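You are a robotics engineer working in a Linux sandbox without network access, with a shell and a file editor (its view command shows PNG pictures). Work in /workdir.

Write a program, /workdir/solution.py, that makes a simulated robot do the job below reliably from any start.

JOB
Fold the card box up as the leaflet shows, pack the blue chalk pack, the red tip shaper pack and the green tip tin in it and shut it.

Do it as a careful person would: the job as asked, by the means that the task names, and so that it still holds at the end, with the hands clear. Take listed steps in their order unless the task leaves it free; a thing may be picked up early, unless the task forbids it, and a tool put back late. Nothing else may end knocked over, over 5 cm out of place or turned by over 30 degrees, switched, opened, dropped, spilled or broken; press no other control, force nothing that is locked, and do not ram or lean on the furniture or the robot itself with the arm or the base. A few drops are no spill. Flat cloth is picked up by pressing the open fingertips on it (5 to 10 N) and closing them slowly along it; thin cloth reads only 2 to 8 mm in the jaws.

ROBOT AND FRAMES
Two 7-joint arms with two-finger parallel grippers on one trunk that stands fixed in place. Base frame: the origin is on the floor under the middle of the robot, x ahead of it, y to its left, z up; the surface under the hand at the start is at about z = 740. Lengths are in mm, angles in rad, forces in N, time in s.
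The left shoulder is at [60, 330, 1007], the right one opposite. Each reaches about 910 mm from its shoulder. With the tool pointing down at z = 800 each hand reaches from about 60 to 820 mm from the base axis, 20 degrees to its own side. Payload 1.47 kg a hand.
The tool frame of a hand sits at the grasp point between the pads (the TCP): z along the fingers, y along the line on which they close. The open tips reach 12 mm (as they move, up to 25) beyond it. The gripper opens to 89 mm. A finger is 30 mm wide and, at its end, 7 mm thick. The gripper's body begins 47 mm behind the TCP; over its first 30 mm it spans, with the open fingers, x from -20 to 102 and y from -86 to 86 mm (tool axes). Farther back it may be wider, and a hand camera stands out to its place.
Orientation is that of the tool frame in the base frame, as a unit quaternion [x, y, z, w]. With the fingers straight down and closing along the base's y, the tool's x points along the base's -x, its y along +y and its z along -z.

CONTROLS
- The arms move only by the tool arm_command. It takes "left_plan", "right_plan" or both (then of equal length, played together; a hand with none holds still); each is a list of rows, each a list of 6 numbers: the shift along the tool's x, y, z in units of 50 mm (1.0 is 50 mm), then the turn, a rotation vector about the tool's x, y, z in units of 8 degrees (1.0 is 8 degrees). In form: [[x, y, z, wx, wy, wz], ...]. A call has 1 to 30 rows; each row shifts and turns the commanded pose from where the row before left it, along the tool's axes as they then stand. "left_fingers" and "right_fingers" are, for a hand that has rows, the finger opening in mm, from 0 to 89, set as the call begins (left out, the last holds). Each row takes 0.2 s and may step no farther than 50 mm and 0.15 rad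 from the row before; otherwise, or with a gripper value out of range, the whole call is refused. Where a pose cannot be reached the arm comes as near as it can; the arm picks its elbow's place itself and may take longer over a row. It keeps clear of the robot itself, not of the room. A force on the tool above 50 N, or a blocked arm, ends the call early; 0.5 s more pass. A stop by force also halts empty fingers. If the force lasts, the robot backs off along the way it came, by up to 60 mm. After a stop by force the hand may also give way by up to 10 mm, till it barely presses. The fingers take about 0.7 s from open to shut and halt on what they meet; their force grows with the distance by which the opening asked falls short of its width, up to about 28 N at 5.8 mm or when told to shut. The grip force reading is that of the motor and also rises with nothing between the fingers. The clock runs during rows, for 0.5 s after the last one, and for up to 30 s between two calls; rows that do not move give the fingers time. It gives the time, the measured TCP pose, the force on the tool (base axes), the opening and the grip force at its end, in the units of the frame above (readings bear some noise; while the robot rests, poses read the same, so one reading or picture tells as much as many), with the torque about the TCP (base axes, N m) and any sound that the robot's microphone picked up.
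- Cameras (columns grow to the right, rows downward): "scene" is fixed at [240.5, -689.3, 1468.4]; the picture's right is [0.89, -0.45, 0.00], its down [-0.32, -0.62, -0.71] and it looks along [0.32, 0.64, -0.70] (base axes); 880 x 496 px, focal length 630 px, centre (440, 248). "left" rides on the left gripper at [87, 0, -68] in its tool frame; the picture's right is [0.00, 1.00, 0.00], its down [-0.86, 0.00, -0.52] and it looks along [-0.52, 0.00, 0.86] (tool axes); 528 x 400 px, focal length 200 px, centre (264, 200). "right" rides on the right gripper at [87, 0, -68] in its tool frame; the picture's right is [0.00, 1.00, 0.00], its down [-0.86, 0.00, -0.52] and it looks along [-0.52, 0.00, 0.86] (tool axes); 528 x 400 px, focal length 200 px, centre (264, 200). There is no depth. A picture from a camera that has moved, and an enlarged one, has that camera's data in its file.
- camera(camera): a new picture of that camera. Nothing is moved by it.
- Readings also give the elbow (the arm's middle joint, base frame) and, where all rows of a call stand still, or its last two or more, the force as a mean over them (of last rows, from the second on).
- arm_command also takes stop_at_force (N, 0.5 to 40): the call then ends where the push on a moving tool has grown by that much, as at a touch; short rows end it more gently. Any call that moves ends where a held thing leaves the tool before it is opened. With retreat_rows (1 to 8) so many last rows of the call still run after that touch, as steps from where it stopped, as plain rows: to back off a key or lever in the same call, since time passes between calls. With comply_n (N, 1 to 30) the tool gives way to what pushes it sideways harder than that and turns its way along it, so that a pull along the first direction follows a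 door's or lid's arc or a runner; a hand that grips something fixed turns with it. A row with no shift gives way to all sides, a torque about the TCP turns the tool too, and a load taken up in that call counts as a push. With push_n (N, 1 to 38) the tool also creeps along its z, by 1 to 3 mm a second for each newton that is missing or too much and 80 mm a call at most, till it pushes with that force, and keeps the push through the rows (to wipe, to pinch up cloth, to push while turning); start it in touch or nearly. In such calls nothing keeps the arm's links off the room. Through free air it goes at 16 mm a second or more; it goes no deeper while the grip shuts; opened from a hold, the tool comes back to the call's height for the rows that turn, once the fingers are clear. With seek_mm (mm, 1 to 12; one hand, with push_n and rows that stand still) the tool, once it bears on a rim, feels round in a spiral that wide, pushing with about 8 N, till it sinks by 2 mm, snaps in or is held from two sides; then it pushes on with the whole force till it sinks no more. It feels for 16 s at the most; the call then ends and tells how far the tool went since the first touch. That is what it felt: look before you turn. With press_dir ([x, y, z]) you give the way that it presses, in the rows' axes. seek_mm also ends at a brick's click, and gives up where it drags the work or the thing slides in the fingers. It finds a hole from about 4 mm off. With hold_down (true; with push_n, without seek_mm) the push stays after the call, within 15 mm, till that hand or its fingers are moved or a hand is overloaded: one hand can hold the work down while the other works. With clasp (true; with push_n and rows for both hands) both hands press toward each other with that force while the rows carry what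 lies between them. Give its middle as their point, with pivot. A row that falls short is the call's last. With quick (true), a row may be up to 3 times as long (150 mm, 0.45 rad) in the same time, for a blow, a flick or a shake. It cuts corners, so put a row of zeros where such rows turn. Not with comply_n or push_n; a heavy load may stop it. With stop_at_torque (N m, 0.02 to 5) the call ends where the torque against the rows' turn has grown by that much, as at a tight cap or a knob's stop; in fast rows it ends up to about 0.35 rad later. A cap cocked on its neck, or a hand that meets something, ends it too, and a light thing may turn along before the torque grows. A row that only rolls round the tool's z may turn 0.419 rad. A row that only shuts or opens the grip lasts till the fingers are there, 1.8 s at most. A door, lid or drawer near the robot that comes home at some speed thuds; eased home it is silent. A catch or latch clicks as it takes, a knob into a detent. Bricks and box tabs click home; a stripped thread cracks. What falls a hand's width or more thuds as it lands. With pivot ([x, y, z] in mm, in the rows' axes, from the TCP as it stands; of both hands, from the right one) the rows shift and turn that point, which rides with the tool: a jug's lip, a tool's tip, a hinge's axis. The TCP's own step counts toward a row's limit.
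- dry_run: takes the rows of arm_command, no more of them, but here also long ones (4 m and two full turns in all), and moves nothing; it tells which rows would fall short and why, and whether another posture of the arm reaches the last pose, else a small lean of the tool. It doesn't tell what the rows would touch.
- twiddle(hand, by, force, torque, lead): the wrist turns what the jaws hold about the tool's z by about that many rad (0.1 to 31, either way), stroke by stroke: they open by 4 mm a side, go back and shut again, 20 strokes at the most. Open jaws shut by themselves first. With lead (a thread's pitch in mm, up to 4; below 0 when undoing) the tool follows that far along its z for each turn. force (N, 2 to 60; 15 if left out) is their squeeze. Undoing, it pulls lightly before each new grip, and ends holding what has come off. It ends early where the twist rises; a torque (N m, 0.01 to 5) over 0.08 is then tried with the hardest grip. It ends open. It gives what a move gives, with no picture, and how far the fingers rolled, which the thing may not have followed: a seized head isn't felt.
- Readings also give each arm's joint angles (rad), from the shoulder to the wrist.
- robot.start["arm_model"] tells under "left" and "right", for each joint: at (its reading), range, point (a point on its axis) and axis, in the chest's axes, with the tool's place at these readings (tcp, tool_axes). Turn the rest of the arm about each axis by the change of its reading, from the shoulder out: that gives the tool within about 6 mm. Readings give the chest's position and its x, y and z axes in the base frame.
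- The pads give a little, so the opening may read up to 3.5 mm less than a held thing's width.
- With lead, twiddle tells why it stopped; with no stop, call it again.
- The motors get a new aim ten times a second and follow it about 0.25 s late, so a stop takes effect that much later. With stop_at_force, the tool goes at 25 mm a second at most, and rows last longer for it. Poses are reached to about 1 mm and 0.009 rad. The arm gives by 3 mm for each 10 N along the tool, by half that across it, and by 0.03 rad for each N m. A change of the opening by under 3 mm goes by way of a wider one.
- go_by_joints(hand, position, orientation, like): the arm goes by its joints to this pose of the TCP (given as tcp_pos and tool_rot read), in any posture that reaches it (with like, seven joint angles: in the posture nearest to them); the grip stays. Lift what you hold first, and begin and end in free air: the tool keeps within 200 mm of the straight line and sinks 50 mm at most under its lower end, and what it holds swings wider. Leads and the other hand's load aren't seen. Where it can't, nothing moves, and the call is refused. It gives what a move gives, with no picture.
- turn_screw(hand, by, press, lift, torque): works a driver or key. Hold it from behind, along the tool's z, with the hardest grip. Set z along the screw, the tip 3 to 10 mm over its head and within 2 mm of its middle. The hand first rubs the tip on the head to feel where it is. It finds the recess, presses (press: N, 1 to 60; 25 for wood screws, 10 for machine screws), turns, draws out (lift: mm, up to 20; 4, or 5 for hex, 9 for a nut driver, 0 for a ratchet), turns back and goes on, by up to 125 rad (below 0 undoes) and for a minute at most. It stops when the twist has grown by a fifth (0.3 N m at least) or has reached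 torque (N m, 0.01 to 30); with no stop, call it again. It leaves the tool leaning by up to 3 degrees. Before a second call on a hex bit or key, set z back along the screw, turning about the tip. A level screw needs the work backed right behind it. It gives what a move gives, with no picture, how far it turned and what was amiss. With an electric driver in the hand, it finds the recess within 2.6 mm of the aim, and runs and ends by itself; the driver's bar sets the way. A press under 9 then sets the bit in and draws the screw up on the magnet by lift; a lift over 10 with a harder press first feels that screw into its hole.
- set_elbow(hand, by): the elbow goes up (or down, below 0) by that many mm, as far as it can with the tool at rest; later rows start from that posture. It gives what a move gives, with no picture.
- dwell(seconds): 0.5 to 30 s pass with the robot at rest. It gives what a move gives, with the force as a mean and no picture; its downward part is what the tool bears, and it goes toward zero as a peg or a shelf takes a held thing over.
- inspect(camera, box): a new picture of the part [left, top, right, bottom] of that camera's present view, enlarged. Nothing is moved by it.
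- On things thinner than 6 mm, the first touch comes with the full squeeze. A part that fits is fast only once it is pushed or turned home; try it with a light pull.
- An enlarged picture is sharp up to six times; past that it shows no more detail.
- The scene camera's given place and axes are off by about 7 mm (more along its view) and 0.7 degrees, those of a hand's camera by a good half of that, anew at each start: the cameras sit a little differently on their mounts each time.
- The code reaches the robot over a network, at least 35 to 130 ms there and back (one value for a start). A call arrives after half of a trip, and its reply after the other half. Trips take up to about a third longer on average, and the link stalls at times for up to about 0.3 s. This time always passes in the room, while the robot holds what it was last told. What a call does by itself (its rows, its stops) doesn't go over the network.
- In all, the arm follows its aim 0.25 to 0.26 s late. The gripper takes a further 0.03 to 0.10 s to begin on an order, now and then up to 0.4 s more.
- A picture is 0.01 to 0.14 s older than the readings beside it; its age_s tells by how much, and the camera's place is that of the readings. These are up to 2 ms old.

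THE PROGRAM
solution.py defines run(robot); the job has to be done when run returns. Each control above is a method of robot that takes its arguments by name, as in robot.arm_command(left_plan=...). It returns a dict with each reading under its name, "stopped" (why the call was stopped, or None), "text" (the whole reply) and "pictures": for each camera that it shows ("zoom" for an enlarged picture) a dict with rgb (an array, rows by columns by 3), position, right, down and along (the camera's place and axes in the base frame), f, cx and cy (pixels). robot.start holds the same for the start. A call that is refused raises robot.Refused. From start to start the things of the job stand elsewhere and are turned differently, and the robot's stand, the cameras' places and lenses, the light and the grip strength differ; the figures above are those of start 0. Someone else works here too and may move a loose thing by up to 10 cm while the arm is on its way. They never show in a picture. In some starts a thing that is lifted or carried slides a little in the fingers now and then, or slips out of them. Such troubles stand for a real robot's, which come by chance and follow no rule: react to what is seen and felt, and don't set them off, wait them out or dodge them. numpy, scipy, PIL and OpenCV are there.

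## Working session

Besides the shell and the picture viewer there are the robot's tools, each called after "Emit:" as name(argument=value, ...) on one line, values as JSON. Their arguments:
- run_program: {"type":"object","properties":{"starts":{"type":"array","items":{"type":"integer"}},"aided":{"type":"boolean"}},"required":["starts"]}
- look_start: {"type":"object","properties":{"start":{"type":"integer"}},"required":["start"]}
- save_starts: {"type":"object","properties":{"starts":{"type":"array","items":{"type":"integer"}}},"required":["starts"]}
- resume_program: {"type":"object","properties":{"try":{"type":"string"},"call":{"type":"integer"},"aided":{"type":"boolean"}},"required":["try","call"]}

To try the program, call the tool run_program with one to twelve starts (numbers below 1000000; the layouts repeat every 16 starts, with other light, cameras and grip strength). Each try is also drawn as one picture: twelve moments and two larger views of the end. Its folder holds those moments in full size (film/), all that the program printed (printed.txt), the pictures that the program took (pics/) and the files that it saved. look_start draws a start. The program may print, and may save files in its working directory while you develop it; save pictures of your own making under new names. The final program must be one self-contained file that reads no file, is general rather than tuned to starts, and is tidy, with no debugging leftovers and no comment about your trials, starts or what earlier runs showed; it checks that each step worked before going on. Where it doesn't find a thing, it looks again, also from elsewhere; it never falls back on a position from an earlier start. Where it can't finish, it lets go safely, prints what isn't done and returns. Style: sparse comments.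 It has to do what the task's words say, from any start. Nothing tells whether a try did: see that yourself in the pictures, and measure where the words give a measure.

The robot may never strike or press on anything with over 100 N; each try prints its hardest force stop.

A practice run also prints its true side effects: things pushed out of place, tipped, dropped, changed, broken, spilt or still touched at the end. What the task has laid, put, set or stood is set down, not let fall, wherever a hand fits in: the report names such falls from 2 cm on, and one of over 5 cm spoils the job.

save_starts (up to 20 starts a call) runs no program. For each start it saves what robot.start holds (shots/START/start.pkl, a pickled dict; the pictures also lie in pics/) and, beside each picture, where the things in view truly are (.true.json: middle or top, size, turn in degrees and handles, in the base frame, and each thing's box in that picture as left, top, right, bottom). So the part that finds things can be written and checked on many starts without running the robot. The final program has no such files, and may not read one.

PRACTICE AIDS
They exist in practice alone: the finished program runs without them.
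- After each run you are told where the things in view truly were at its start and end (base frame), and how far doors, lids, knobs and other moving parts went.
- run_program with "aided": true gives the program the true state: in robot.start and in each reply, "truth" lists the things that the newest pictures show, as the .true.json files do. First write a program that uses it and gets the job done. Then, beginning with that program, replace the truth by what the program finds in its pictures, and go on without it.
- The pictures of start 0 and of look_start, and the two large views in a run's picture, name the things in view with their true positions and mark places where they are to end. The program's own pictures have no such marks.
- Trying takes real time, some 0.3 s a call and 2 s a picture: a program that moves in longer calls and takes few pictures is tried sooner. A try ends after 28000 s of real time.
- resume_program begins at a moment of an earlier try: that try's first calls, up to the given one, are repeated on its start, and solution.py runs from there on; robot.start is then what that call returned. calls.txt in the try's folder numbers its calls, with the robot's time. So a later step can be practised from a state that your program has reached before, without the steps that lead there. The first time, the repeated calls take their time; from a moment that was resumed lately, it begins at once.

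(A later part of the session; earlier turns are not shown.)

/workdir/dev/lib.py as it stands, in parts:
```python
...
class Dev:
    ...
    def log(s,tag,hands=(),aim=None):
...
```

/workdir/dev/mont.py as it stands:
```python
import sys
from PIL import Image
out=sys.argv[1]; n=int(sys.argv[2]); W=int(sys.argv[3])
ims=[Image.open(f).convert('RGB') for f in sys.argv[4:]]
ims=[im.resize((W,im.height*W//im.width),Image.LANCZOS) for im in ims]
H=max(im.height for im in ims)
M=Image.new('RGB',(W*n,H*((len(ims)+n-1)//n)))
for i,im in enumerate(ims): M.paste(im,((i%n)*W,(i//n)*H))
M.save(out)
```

View /workdir/view/all_scene.png

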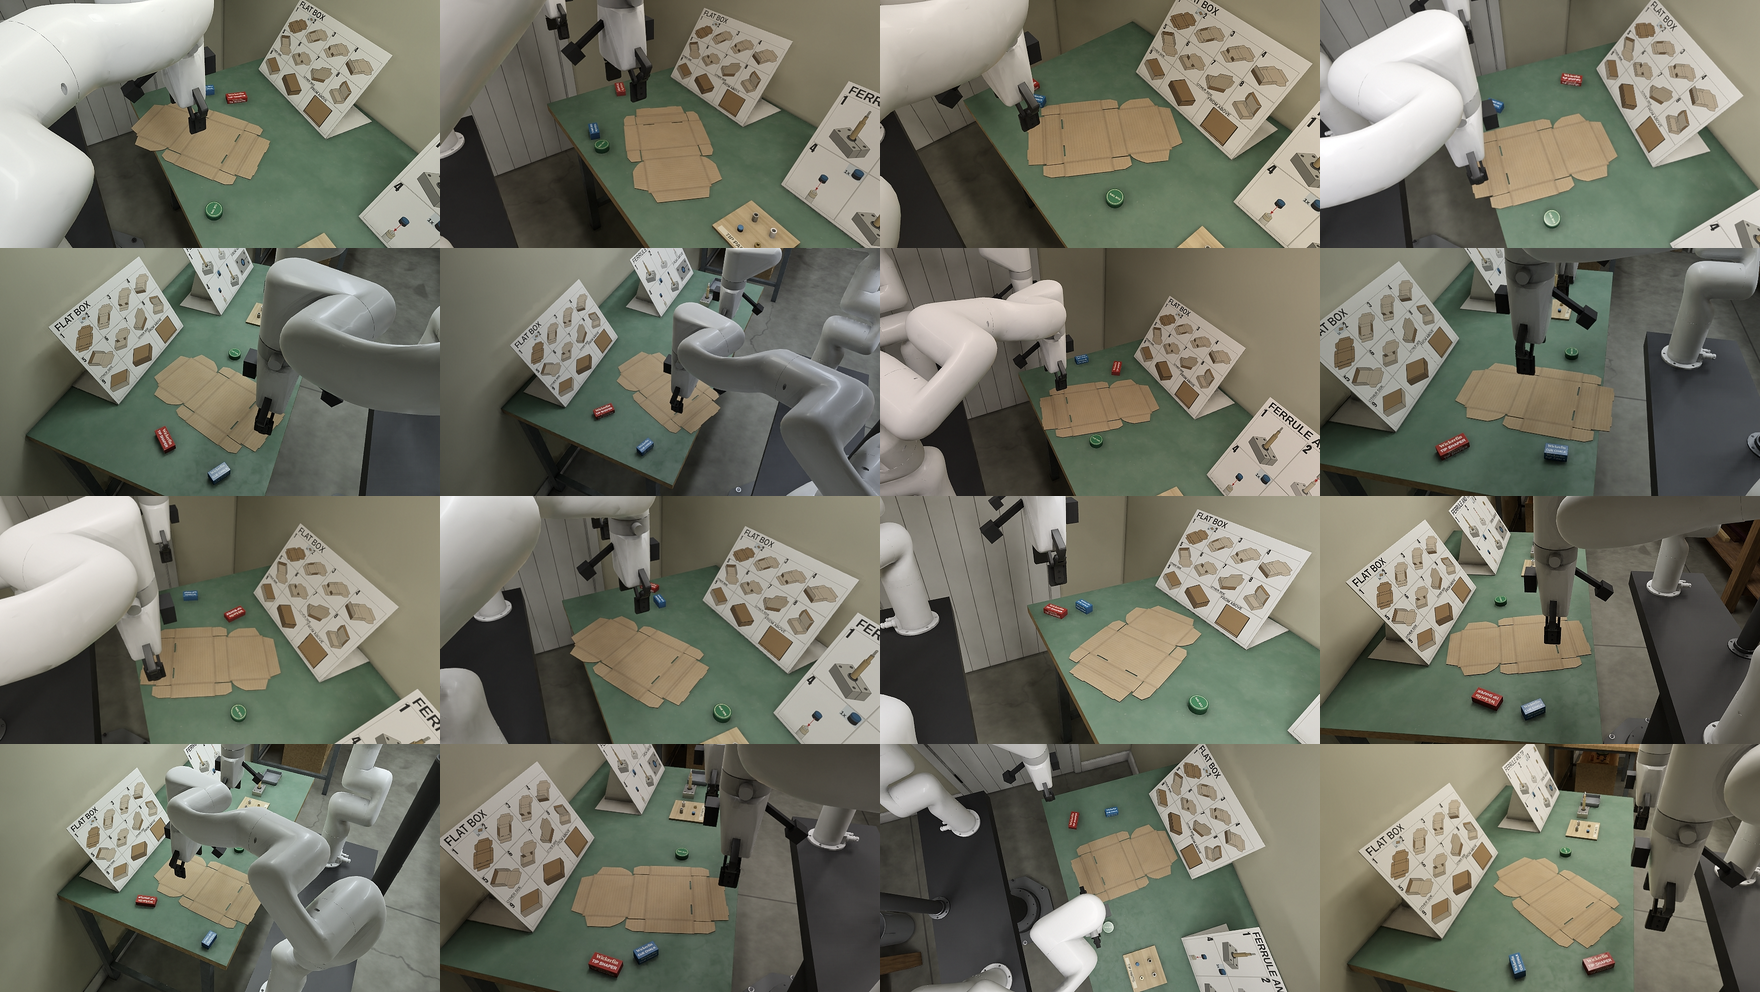

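```bash
cd /workdir; cat dev/summ.py | head -20; python - <<'E'
import json,glob,numpy as np,pickle
for i in range(16):
    T={}
    for f in glob.glob(f'shots/{i}/pics/*.true.json'):
        j=json.load(open(f))
        for t in (j if isinstance(j,list) else j.get('things',[])): T[t['name']]=t
    o=f'{i:2d} '
    for n in('card box','blue chalk pack','red tip shaper pack','green tip tin'):
        t=T.get(n)
        o+=(f"{n[:4]}({t['centre'][0]:.0f},{t['centre'][1]:.0f},{t['centre'][2]:.1f},{t['yaw']:.0f}) " if t else f'{n[:4]}(?) ')
    s=pickle.load(open(f'shots/{i}/start.pkl','rb'))
    o+=' f '+' '.join(f"{p['f']:.0f}" for p in s['pictures'].values())+' sh %s'%np.round(s['chest position'])+str(np.round(s['chest axes'][0],3))
    o+=' '+str([ (n,np.round(t['centre'][:2]).tolist()) for n,t in T.items() if not n.startswith(('card','blue','red','green'))][:2])
    print(o)
print(json.dumps(T['card box'])); print(json.dumps(T['card box lid'])); print(json.dumps(T['green tip tin']))
print([k for k in s]); print({k:(v if k!='rgb' else v.shape) for k,v in s['pictures']['left'].items()})
E
python dev/mont.py view/all_hand.png 4 400 $(for i in 0 1 3 5 6 12 13 14; do ls shots/$i/pics/*left.png; done)
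```

```text
import json,glob,pickle,numpy as np
for s in range(16):
    T={}
    for f in glob.glob(f'shots/{s}/pics/*.true.json'):
        for t in json.load(open(f))['things']: T[t['name']]=t
    st=pickle.load(open(f'shots/{s}/start.pkl','rb'))
    print('---',s,len(T),st['left_tcp_pos'],st['right_tcp_pos'],st['chest position'] if 'chest position' in st else '')
    for n,t in T.items():
        if 'moves' not in t: print('  ',n,t.get('centre',t.get('top')),t.get('size'),t.get('yaw'))
print(st.keys()); print(st['text']); print(st['arm_model'])
 0 card(521,-88,741.0,36) blue(609,143,752.0,163) red (686,60,750.0,-17) gree(413,-307,749.0,-142)  f 630 200 200 sh [  -0.    0. 1007.][ 1. -0.  0.] []
 1 card(654,9,741.0,154) blue(467,137,752.0,-106) red (665,334,750.0,-111) gree(456,57,749.0,-151)  f 620 200 200 sh [  -0.    0. 1007.][ 1. -0.  0.] [('screw-on tip', [586.0, -375.0])]
 2 card(566,-44,741.0,-120) blue(523,148,752.0,-53) red (529,213,750.0,7) gree(506,-253,749.0,109)  f 681 200 200 sh [   0.    0. 1007.][ 1. -0.  0.] []
 3 card(517,67,741.0,-94) blue(489,287,752.0,136) red (772,310,750.0,-31) gree(527,-129,749.0,94)  f 639 200 200 sh [  -0.   -0. 1007.][ 1. -0.  0.] []
 4 card(588,-26,741.0,-106) blue(526,196,752.0,-123) red (708,161,750.0,142) gree(647,-238,749.0,162)  f 624 200 200 sh [   0.    0. 1007.][1. 0. 0.] [('screw-on tip', [586.0, -475.0]), ('cracked ferrule', [633.0, -475.0])]
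 5 card(532,-31,741.0,-111) blue(534,220,752.0,-111) red (737,153,750.0,-128) gree(572,-231,749.0,-48)  f 681 200 200 sh [  -0.   -0. 1007.][ 1. -0.  0.] []
 6 card(566,-58,741.0,-103) blue(668,206,752.0,-4) red (778,88,750.0,54) gree(532,-228,749.0,-62)  f 681 200 200 sh [  -0.   -0. 1007.][ 1. -0.  0.] []
 7 card(427,-62,741.0,-92) blue(393,121,752.0,-178) red (639,150,750.0,-134) gree(407,-271,749.0,95)  f 681 200 200 sh [   0.    0. 1007.][ 1. -0.  0.] []
 8 card(474,46,741.0,-106) blue(541,319,752.0,165) red (666,177,750.0,-167) gree(542,-169,749.0,100)  f 563 200 200 sh [  -0.    0. 1007.][ 1. -0.  0.] []
 9 card(473,-139,741.0,29) blue(628,120,752.0,89) red (636,235,750.0,-56) gree(563,-385,749.0,-93)  f 594 200 200 sh [   0.   -0. 1007.][ 1. -0.  0.] []
10 card(592,-70,741.0,-63) blue(565,193,752.0,-69) red (471,209,750.0,-54) gree(646,-301,749.0,81)  f 676 200 200 sh [  -0.    0. 1007.][ 1. -0.  0.] []
11 card(529,9,741.0,-78) blue(512,270,752.0,-150) red (631,245,750.0,-20) gree(673,-188,749.0,111)  f 620 200 200 sh [  -0.    0. 1007.][ 1. -0.  0.] []
12 card(390,30,741.0,-95) blue(337,241,752.0,83) red (619,190,750.0,16) gree(412,-214,749.0,47)  f 681 200 200 sh [   0.   -0. 1007.][ 1. -0.  0.] []
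13 card(537,64,741.0,-79) blue(553,269,752.0,-137) red (636,319,750.0,173) gree(536,-125,749.0,-7)  f 648 200 200 sh [  -0.    0. 1007.][ 1. -0.  0.] []
14 card(613,-32,741.0,-86) blue(677,196,752.0,-4) red (511,206,750.0,64) gree(521,-265,749.0,164)  f 492 200 200 sh [  -0.   -0. 1007.][ 1. -0.  0.] [('screw-on tip', [586.0, -425.0]), ('cracked ferrule', [633.0, -425.0])]
15 card(605,-47,741.0,-123) blue(678,207,752.0,-57) red (486,151,750.0,-148) gree(650,-307,749.0,116)  f 582 200 200 sh [   0.    0. 1007.][ 1. -0.  0.] []
{"name": "card box", "centre": [605.0, -47.0, 741.0], "size": [173.0, 133.0, 3.0], "yaw": -123.0, "tilt": 0, "foot_top_z": [740.0, 743.0], "box": [102, 184, 200, 259]}
{"name": "card box lid", "centre": [749.0, -140.0, 741.0], "moves": "turns", "axis": [-0.55, -0.84, 0.0], "pivot": [697.0, -107.0, 741.0], "now": -0.0, "shut_open": [90.0, 0.0], "box": [92, 243, 142, 283]}
{"name": "green tip tin", "centre": [650.0, -307.0, 749.0], "size": [45.0, 45.0, 19.0], "yaw": 116.0, "tilt": 0, "foot_top_z": [740.0, 759.0], "box": [25, 234, 55, 254]}
['stopped', 'text', 'time_s', 'left_tcp_pos', 'left_tool_rot', 'left_ft_force', 'left_wrist_torque', 'left_grip_width', 'left_grasp_force', 'left_joint angles', 'left_elbow', 'right_tcp_pos', 'right_tool_rot', 'right_ft_force', 'right_wrist_torque', 'right_grip_width', 'right_grasp_force', 'right_joint angles', 'right_elbow', 'chest position', 'chest axes', 'pictures', 'arm_model']
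{'position': array([ 330.4,  199.5, 1086.3]), 'right': array([ 0.001 ,  1.    , -0.0011]), 'down': array([ 8.555e-01, -4.000e-04,  5.178e-01]), 'along': array([ 0.5178, -0.0014, -0.8555]), 'f': 199.7, 'cx': 264.0, 'cy': 200.0, 'age_s': 0.041, 'rgb': (400, 528, 3)}
```

View /workdir/view/all_hand.png

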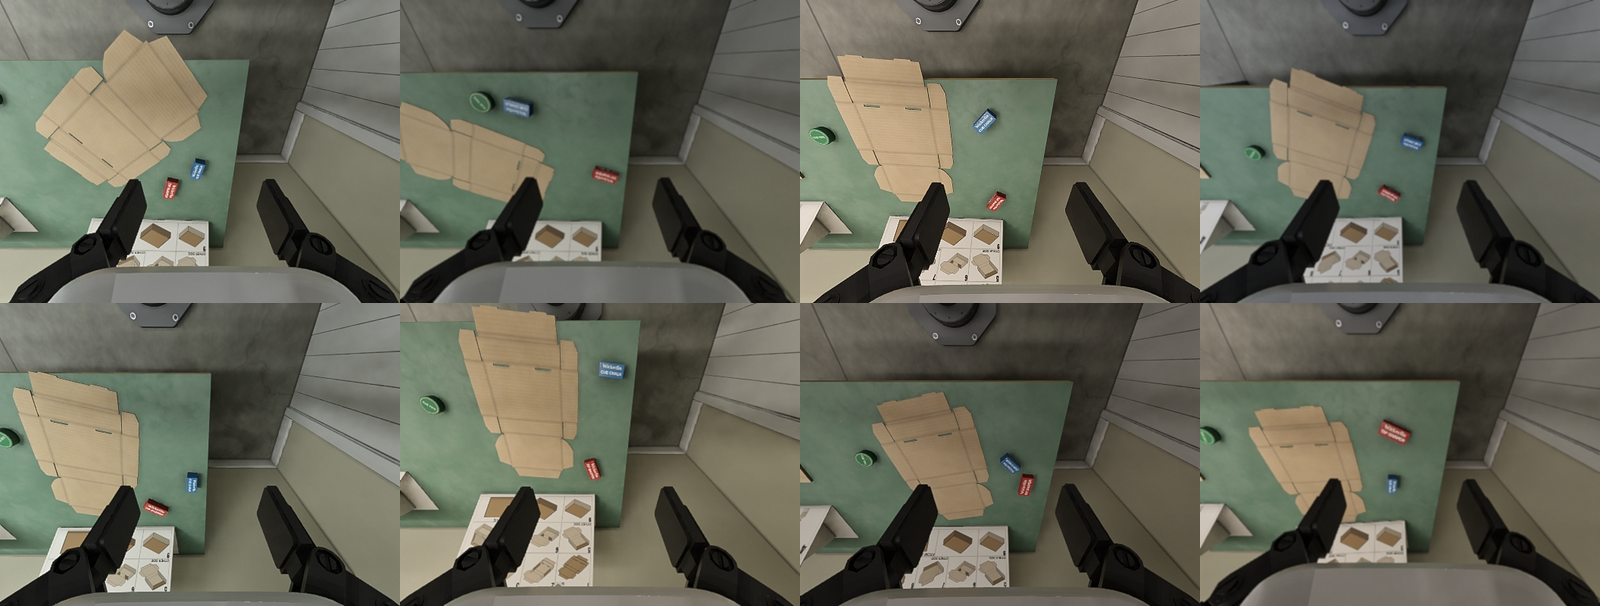

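Emit:
save_starts(starts=[16,17,18,19,20,21,22,23,24,25,26,27,28,29,30,31,32,33,34,35])

```text
shots/16: start.pkl, pics/000_scene.true.json, pics/000_right.true.json, pics/000_left.true.json
shots/17: start.pkl, pics/000_scene.true.json, pics/000_right.true.json, pics/000_left.true.json
shots/18: start.pkl, pics/000_scene.true.json, pics/000_right.true.json, pics/000_left.true.json
shots/19: start.pkl, pics/000_scene.true.json, pics/000_right.true.json, pics/000_left.true.json
shots/20: start.pkl, pics/000_scene.true.json, pics/000_right.true.json, pics/000_left.true.json
shots/21: start.pkl, pics/000_scene.true.json, pics/000_right.true.json, pics/000_left.true.json
shots/22: start.pkl, pics/000_scene.true.json, pics/000_right.true.json, pics/000_left.true.json
shots/23: start.pkl, pics/000_scene.true.json, pics/000_right.true.json, pics/000_left.true.json
shots/24: start.pkl, pics/000_scene.true.json, pics/000_right.true.json, pics/000_left.true.json
shots/25: start.pkl, pics/000_scene.true.json, pics/000_right.true.json, pics/000_left.true.json
shots/26: start.pkl, pics/000_scene.true.json, pics/000_right.true.json, pics/000_left.true.json
shots/27: start.pkl, pics/000_scene.true.json, pics/000_right.true.json, pics/000_left.true.json
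shots/28: start.pkl, pics/000_scene.true.json, pics/000_right.true.json, pics/000_left.true.json
shots/29: start.pkl, pics/000_scene.true.json, pics/000_right.true.json, pics/000_left.true.json
shots/30: start.pkl, pics/000_scene.true.json, pics/000_right.true.json, pics/000_left.true.json
shots/31: start.pkl, pics/000_scene.true.json, pics/000_right.true.json, pics/000_left.true.json
shots/32: start.pkl, pics/000_scene.true.json, pics/000_right.true.json, pics/000_left.true.json
shots/33: start.pkl, pics/000_scene.true.json, pics/000_right.true.json, pics/000_left.true.json
shots/34: start.pkl, pics/000_scene.true.json, pics/000_right.true.json, pics/000_left.true.json
shots/35: start.pkl, pics/000_scene.true.json, pics/000_right.true.json, pics/000_left.true.json
```

```bash
cd /workdir; cat > dev/crops.py <<'E'
import json,glob,numpy as np,cv2
from PIL import Image
rows={n:[] for n in('green tip tin','blue chalk pack','red tip shaper pack')}
for i in range(36):
    for cam in('left','right'):
        f=f'shots/{i}/pics/000_{cam}'
        im=Image.open(f+'.png').convert('RGB')
        for t in json.load(open(f+'.true.json'))['things']:
            if t['name'] in rows:
                l,tp,r,b=t['box'];cx,cy=(l+r)//2,(tp+b)//2
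                if 25<cx<503 and 25<cy<375: rows[t['name']].append(im.crop((cx-25,cy-25,cx+25,cy+25)).resize((100,100),Image.LANCZOS))
L=rows['green tip tin'][:48]+rows['blue chalk pack'][:32]+rows['red tip shaper pack'][:32]
M=Image.new('RGB',(1600,100*((len(L)+15)//16)))
for i,im in enumerate(L):M.paste(im,(i%16*100,i//16*100))
M.save('view/crops.png');print([len(v) for v in rows.values()])
E
python dev/crops.py
```

```text
Traceback (most recent call last):
  File "/workdir/dev/crops.py", line 10, in <module>
    l,tp,r,b=t['box'];cx,cy=(l+r)//2,(tp+b)//2
             ~^^^^^^^
KeyError: 'box'
```

View /workdir/view/crops.png

```text
The path /workdir/view/crops.png does not exist. Please provide a valid path.
```

```bash
cd /workdir; sed -i "s/if t\['name'\] in rows:/if t['name'] in rows and 'box' in t:/" dev/crops.py; python dev/crops.py; python - <<'E'
import json,glob
for i in (0,16,32,1,17,33,9,25):
    T={}
    for f in glob.glob(f'shots/{i}/pics/*.true.json'):
        for t in json.load(open(f))['things']: T[t['name']]=t
    print(i,[(n[:4],T[n]['centre'][:2],T[n]['yaw'],T[n]['size']) for n in('card box','blue chalk pack','green tip tin') if n in T])
E
```

```text
[61, 66, 67]
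0 [('card', [521.0, -88.0], 36.0, [173.0, 133.0, 3.0]), ('blue', [609.0, 143.0], 163.0, [54.0, 28.0, 25.0]), ('gree', [413.0, -307.0], -142.0, [45.0, 45.0, 19.0])]
16 [('card', [521.0, -88.0], 36.0, [173.0, 133.0, 3.0]), ('blue', [609.0, 143.0], 163.0, [54.0, 28.0, 25.0]), ('gree', [413.0, -307.0], -142.0, [45.0, 45.0, 19.0])]
32 [('card', [521.0, -88.0], 36.0, [173.0, 133.0, 3.0]), ('blue', [609.0, 143.0], 163.0, [54.0, 28.0, 25.0]), ('gree', [413.0, -307.0], -142.0, [45.0, 45.0, 19.0])]
1 [('card', [654.0, 9.0], 154.0, [173.0, 133.0, 3.0]), ('blue', [467.0, 137.0], -106.0, [54.0, 28.0, 25.0]), ('gree', [456.0, 57.0], -151.0, [45.0, 45.0, 19.0])]
17 [('card', [654.0, 9.0], 154.0, [173.0, 133.0, 3.0]), ('blue', [467.0, 137.0], -106.0, [54.0, 28.0, 25.0]), ('gree', [456.0, 57.0], -151.0, [45.0, 45.0, 19.0])]
33 [('card', [654.0, 9.0], 154.0, [173.0, 133.0, 3.0]), ('blue', [467.0, 137.0], -106.0, [54.0, 28.0, 25.0]), ('gree', [456.0, 57.0], -151.0, [45.0, 45.0, 19.0])]
9 [('card', [473.0, -139.0], 29.0, [173.0, 133.0, 3.0]), ('blue', [628.0, 120.0], 89.0, [54.0, 28.0, 25.0]), ('gree', [563.0, -385.0], -93.0, [45.0, 45.0, 19.0])]
25 [('card', [473.0, -139.0], 29.0, [173.0, 133.0, 3.0]), ('blue', [628.0, 120.0], 89.0, [54.0, 28.0, 25.0]), ('gree', [563.0, -385.0], -93.0, [45.0, 45.0, 19.0])]
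```

View /workdir/view/crops.png

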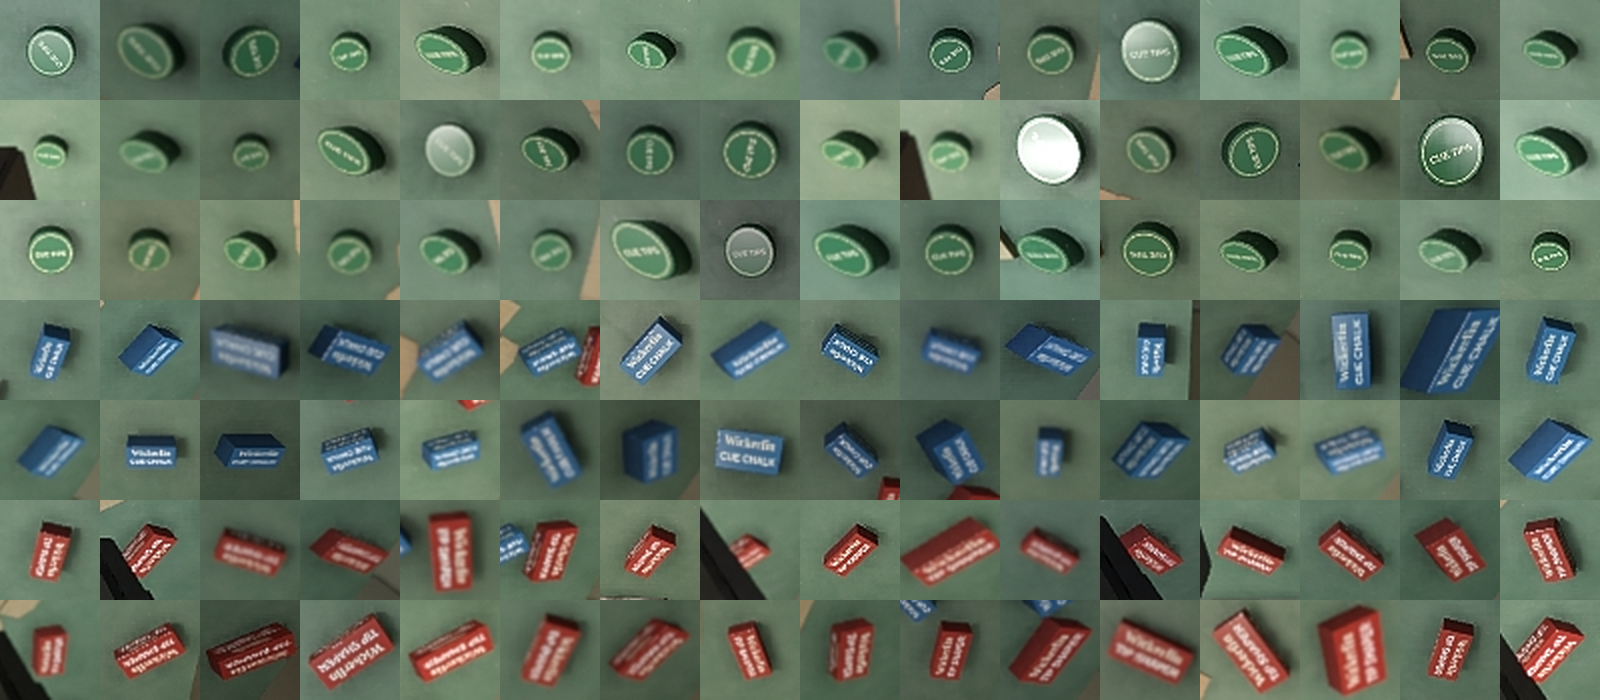

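```bash
cd /workdir; cat > dev/colstat.py <<'E'
import json,glob,numpy as np,cv2,pickle
import matplotlib; matplotlib.use('Agg'); import matplotlib.pyplot as plt
def proj(p,X):
    d=X-p['position'];z=d@p['along'];return np.stack([p['cx']+p['f']*(d@p['right'])/z,p['cy']+p['f']*(d@p['down'])/z],-1)
fig,ax=plt.subplots(1,2,figsize=(16,8))
for i in range(36):
    s=pickle.load(open(f'shots/{i}/start.pkl','rb'));T={}
    for f in glob.glob(f'shots/{i}/pics/*.true.json'):
        for t in json.load(open(f))['things']: T[t['name']]=t
    for cam in('left','right'):
        p=s['pictures'][cam];im=cv2.GaussianBlur(p['rgb'].astype(np.float32),(0,0),1)+6
        ab=np.log(im[...,[0,2]]/im[...,[1]])
        def samp(c,r,z,n=30):
            X=np.c_[np.array(c[:2])+np.random.uniform(-r,r,(n,2)),np.full(n,z)];q=proj(p,X).round().astype(int)
            q=q[(q[:,0]>2)&(q[:,0]<525)&(q[:,1]>2)&(q[:,1]<230)];return ab[q[:,1],q[:,0]]
        b=T['card box']['centre']
        tab=np.concatenate([samp((b[0]+60,b[1]+k*250),60,740) for k in(1,-1)])
        S={'card':samp(b,50,743),'tab':tab,'floor':samp((450,0),300,0)}
        for n,z in(('green tip tin',759),('blue chalk pack',765),('red tip shaper pack',760)):
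            if n in T:S[n[:3]]=samp(T[n]['centre'],12,z)
        if not len(S['card']) or not len(tab):continue
        m=np.median(S['card'],0)
        for k,c in zip(('card','tab','floor','gre','blu','red'),('orange','c','gray','g','b','r')):
            if k in S and len(S[k]):
                ax[0].plot(*S[k].T,'.',color=c,ms=2);ax[1].plot(*(S[k]-m).T,'.',color=c,ms=2)
for a in ax:a.grid();a.set_xlim(-1.3,1.5)
plt.tight_layout();plt.savefig('view/col.png',dpi=80)
E
python dev/colstat.py
```

```text
Traceback (most recent call last):
  File "/workdir/dev/colstat.py", line 2, in <module>
    import matplotlib; matplotlib.use('Agg'); import matplotlib.pyplot as plt
    ^^^^^^^^^^^^^^^^^
ModuleNotFoundError: No module named 'matplotlib'
```

View /workdir/view/col.png

```text
The path /workdir/view/col.png does not exist. Please provide a valid path.
```

```bash
cd /workdir; python - <<'E'
s=open('dev/colstat.py').read()
s=s.replace("import matplotlib; matplotlib.use('Agg'); import matplotlib.pyplot as plt\n","")
s=s.replace("fig,ax=plt.subplots(1,2,figsize=(16,8))","""C=np.full((600,1400,3),255,np.uint8)
for k in(0,1):
    for g in np.arange(-1,1.3,.2):
        cv2.line(C,(int(k*700+300+g*300),0),(int(k*700+300+g*300),600),(0,0,0) if abs(g)<.01 else (220,220,220),1);cv2.line(C,(0,int(300-g*300)),(1400,int(300-g*300)),(0,0,0) if abs(g)<.01 else (220,220,220),1)
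def plot(k,P,c):
    for a,b in P:cv2.circle(C,(int(k*700+300+a*300),int(300-b*300)),1,c,-1)""")
s=s.replace("('orange','c','gray','g','b','r')","((0,140,255),(200,200,0),(120,120,120),(0,150,0),(255,0,0),(0,0,255))")
s=s.replace("ax[0].plot(*S[k].T,'.',color=c,ms=2);ax[1].plot(*(S[k]-m).T,'.',color=c,ms=2)","plot(0,S[k],c);plot(1,S[k]-m,c)")
s=s[:s.index('for a in ax')]+"cv2.imwrite('view/col.png',C)\n"
open('dev/colstat.py','w').write(s)
E
python dev/colstat.py
```

```text
(no output)
```

View /workdir/view/col.png

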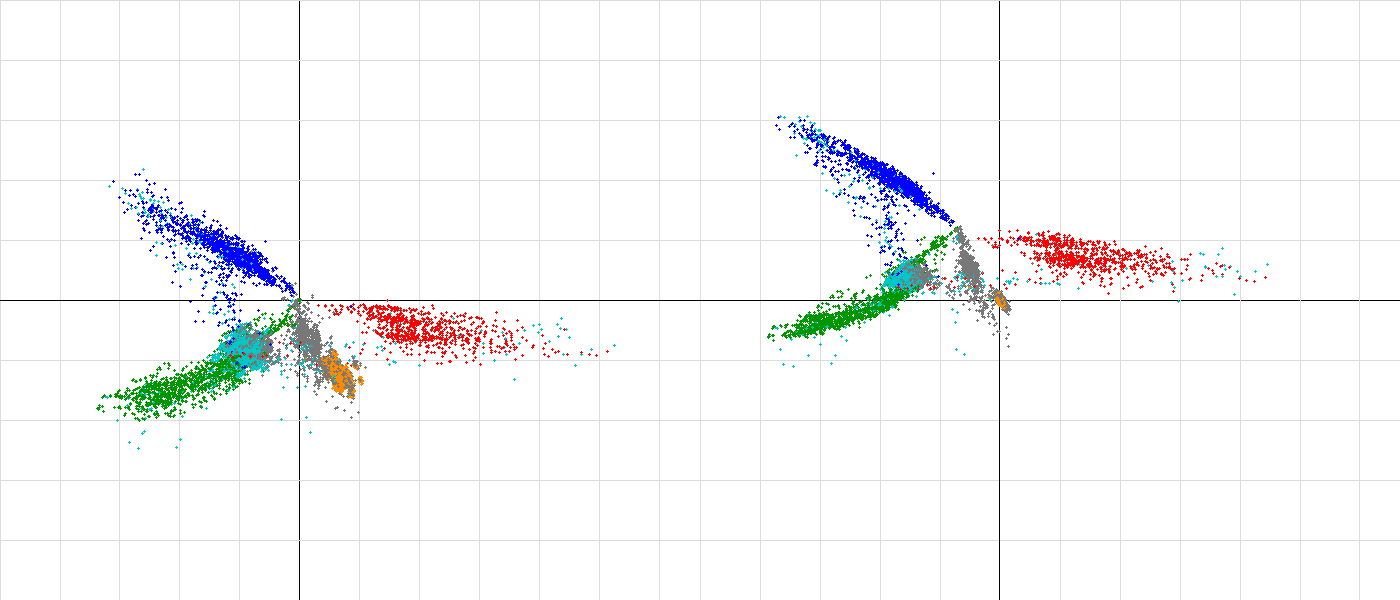

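```bash
cd /workdir; ls runs/038_start11/pics | head; cat runs/038_start11/pics/$(ls runs/038_start11/pics | grep json | head -1); du -sh runs; df -h . | tail -1; python - <<'E'
import pickle
s=pickle.load(open('shots/3/start.pkl','rb'));print(s['text'][:1500])
import glob,numpy as np
for i in range(16):
    s=pickle.load(open(f'shots/{i}/start.pkl','rb'));print(i,s['left_tcp_pos'],s['right_tcp_pos'],np.round(s['left_tool_rot'],2),np.round(s['right_tool_rot'],2))
E
ls runs/02[2-7]*/v*.png runs/031*/v*.png | grep -v scene | head -30
```

```text
283_scene.json
283_scene.png
292_scene.json
292_scene.png
315_left.json
315_left.png
319_scene.json
319_scene.png
{"position": [460.2, 713.1, 1390.4], "right": [-0.998, -0.063, 0.0], "down": [-0.0388, 0.615, -0.7876], "along": [0.0497, -0.786, -0.6162], "f": 619.9, "cx": 440.0, "cy": 248.0, "age_s": 0.038}431M	runs
/dev/vda        252G  2.0G   80G   3% /
time_s: 0.0
left_tcp_pos: [448.0, 330.1, 1034.7]
left_tool_rot: [0.0, 1.0, 0.0, 0.0]
left_ft_force: [0.4, -0.2, 0.1]
left_wrist_torque: [0.01, 0.04, -0.05]
left_grip_width: 88.6
left_grasp_force: 0.1
left_joint angles: [1.134, -0.562, -0.902, 2.136, -0.438, 1.396, -2.745]
left_elbow: [38.8, 463.2, 1272.3]
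right_tcp_pos: [385.0, -70.8, 1061.4]
right_tool_rot: [0.0, 1.0, 0.0, 0.0]
right_ft_force: [0.1, 0.2, -0.1]
right_wrist_torque: [0.0, 0.03, -0.01]
right_grip_width: 88.7
right_grasp_force: 0.1
right_joint angles: [0.679, -0.215, -0.005, 1.997, -0.002, 1.36, -2.466]
right_elbow: [50.1, -340.6, 1305.5]
chest position: [-0.0, -0.0, 1006.9]
chest axes: [[1.0, -0.0004, 0.0], [0.0004, 1.0, 0.0], [0.0, 0.0, 1.0]]
0 [437.1, 152.3, 1016.2] [387.1, -253.7, 1057.7] [0. 1. 0. 0.] [0. 1. 0. 0.]
1 [463.3, 318.7, 1021.8] [438.3, -148.9, 1058.1] [0. 1. 0. 0.] [0. 1. 0. 0.]
2 [430.8, 169.1, 998.4] [366.4, -138.1, 1077.0] [0. 1. 0. 0.] [0. 1. 0. 0.]
3 [448.0, 330.1, 1034.7] [385.0, -70.8, 1061.4] [0. 1. 0. 0.] [0. 1. 0. 0.]
4 [430.6, 169.7, 1062.9] [503.0, -212.3, 973.2] [0. 1. 0. 0.] [0. 1. 0. 0.]
5 [423.0, 187.9, 1055.8] [422.5, -188.8, 1027.0] [0. 1. 0. 0.] [0. 1. 0. 0.]
6 [463.1, 226.1, 1008.7] [436.8, -153.0, 1005.1] [0. 1. 0. 0.] [0. 1. 0. 0.]
7 [445.6, 125.1, 1042.2] [433.8, -229.1, 1001.2] [0. 1. 0. 0.] [0. 1. 0. 0.]
8 [464.8, 263.1, 1017.3] [368.8, -131.4, 1073.9] [0. 1. 0. 0.] [0. 1. 0. 0.]
9 [444.5, 129.0, 1052.4] [418.4, -198.0, 1020.3] [0. 1. 0. 0.] [0. 1. 0. 0.]
10 [427.4, 177.7, 1037.9] [370.6, -126.4, 1076.9] [0. 1. 0. 0.] [0. 1. 0. 0.]
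11 [470.4, 233.6, 996.7] [435.1, -158.6, 1048.9] [0. 1. 0. 0.] [0. 1. 0. 0.]
12 [410.5, 213.9, 1079.3] [437.4, -151.7, 1067.9] [0. 1. 0. 0.] [0. 1. 0. 0.]
13 [398.5, 235.2, 1035.1] [457.3, -70.4, 1003.7] [0. 1. 0. 0.] [0. 1. 0. 0.]
14 [449.9, 223.6, 1024.7] [469.9, -217.4, 982.8] [0. 1. 0. 0.] [0. 1. 0. 0.]
15 [417.7, 199.2, 1019.6] [431.1, -168.1, 998.0] [0. 1. 0. 0.] [0. 1. 0. 0.]
runs/022_start11/v01_a.png
runs/022_start11/v02_z.png
runs/022_start11/v03_b.png
runs/023_start11/v02_left.png
runs/023_start11/v03_z.png
runs/023_start11/v04_b.png
runs/024_start11/v01_right.png
runs/024_start11/v02_b.png
runs/024_start11/v03_c.png
runs/025_start11/v01_right.png
runs/025_start11/v02_c.png
runs/026_start11/v05_right.png
runs/026_start11/v06_left.png
runs/031_start11/v03_right.png
```

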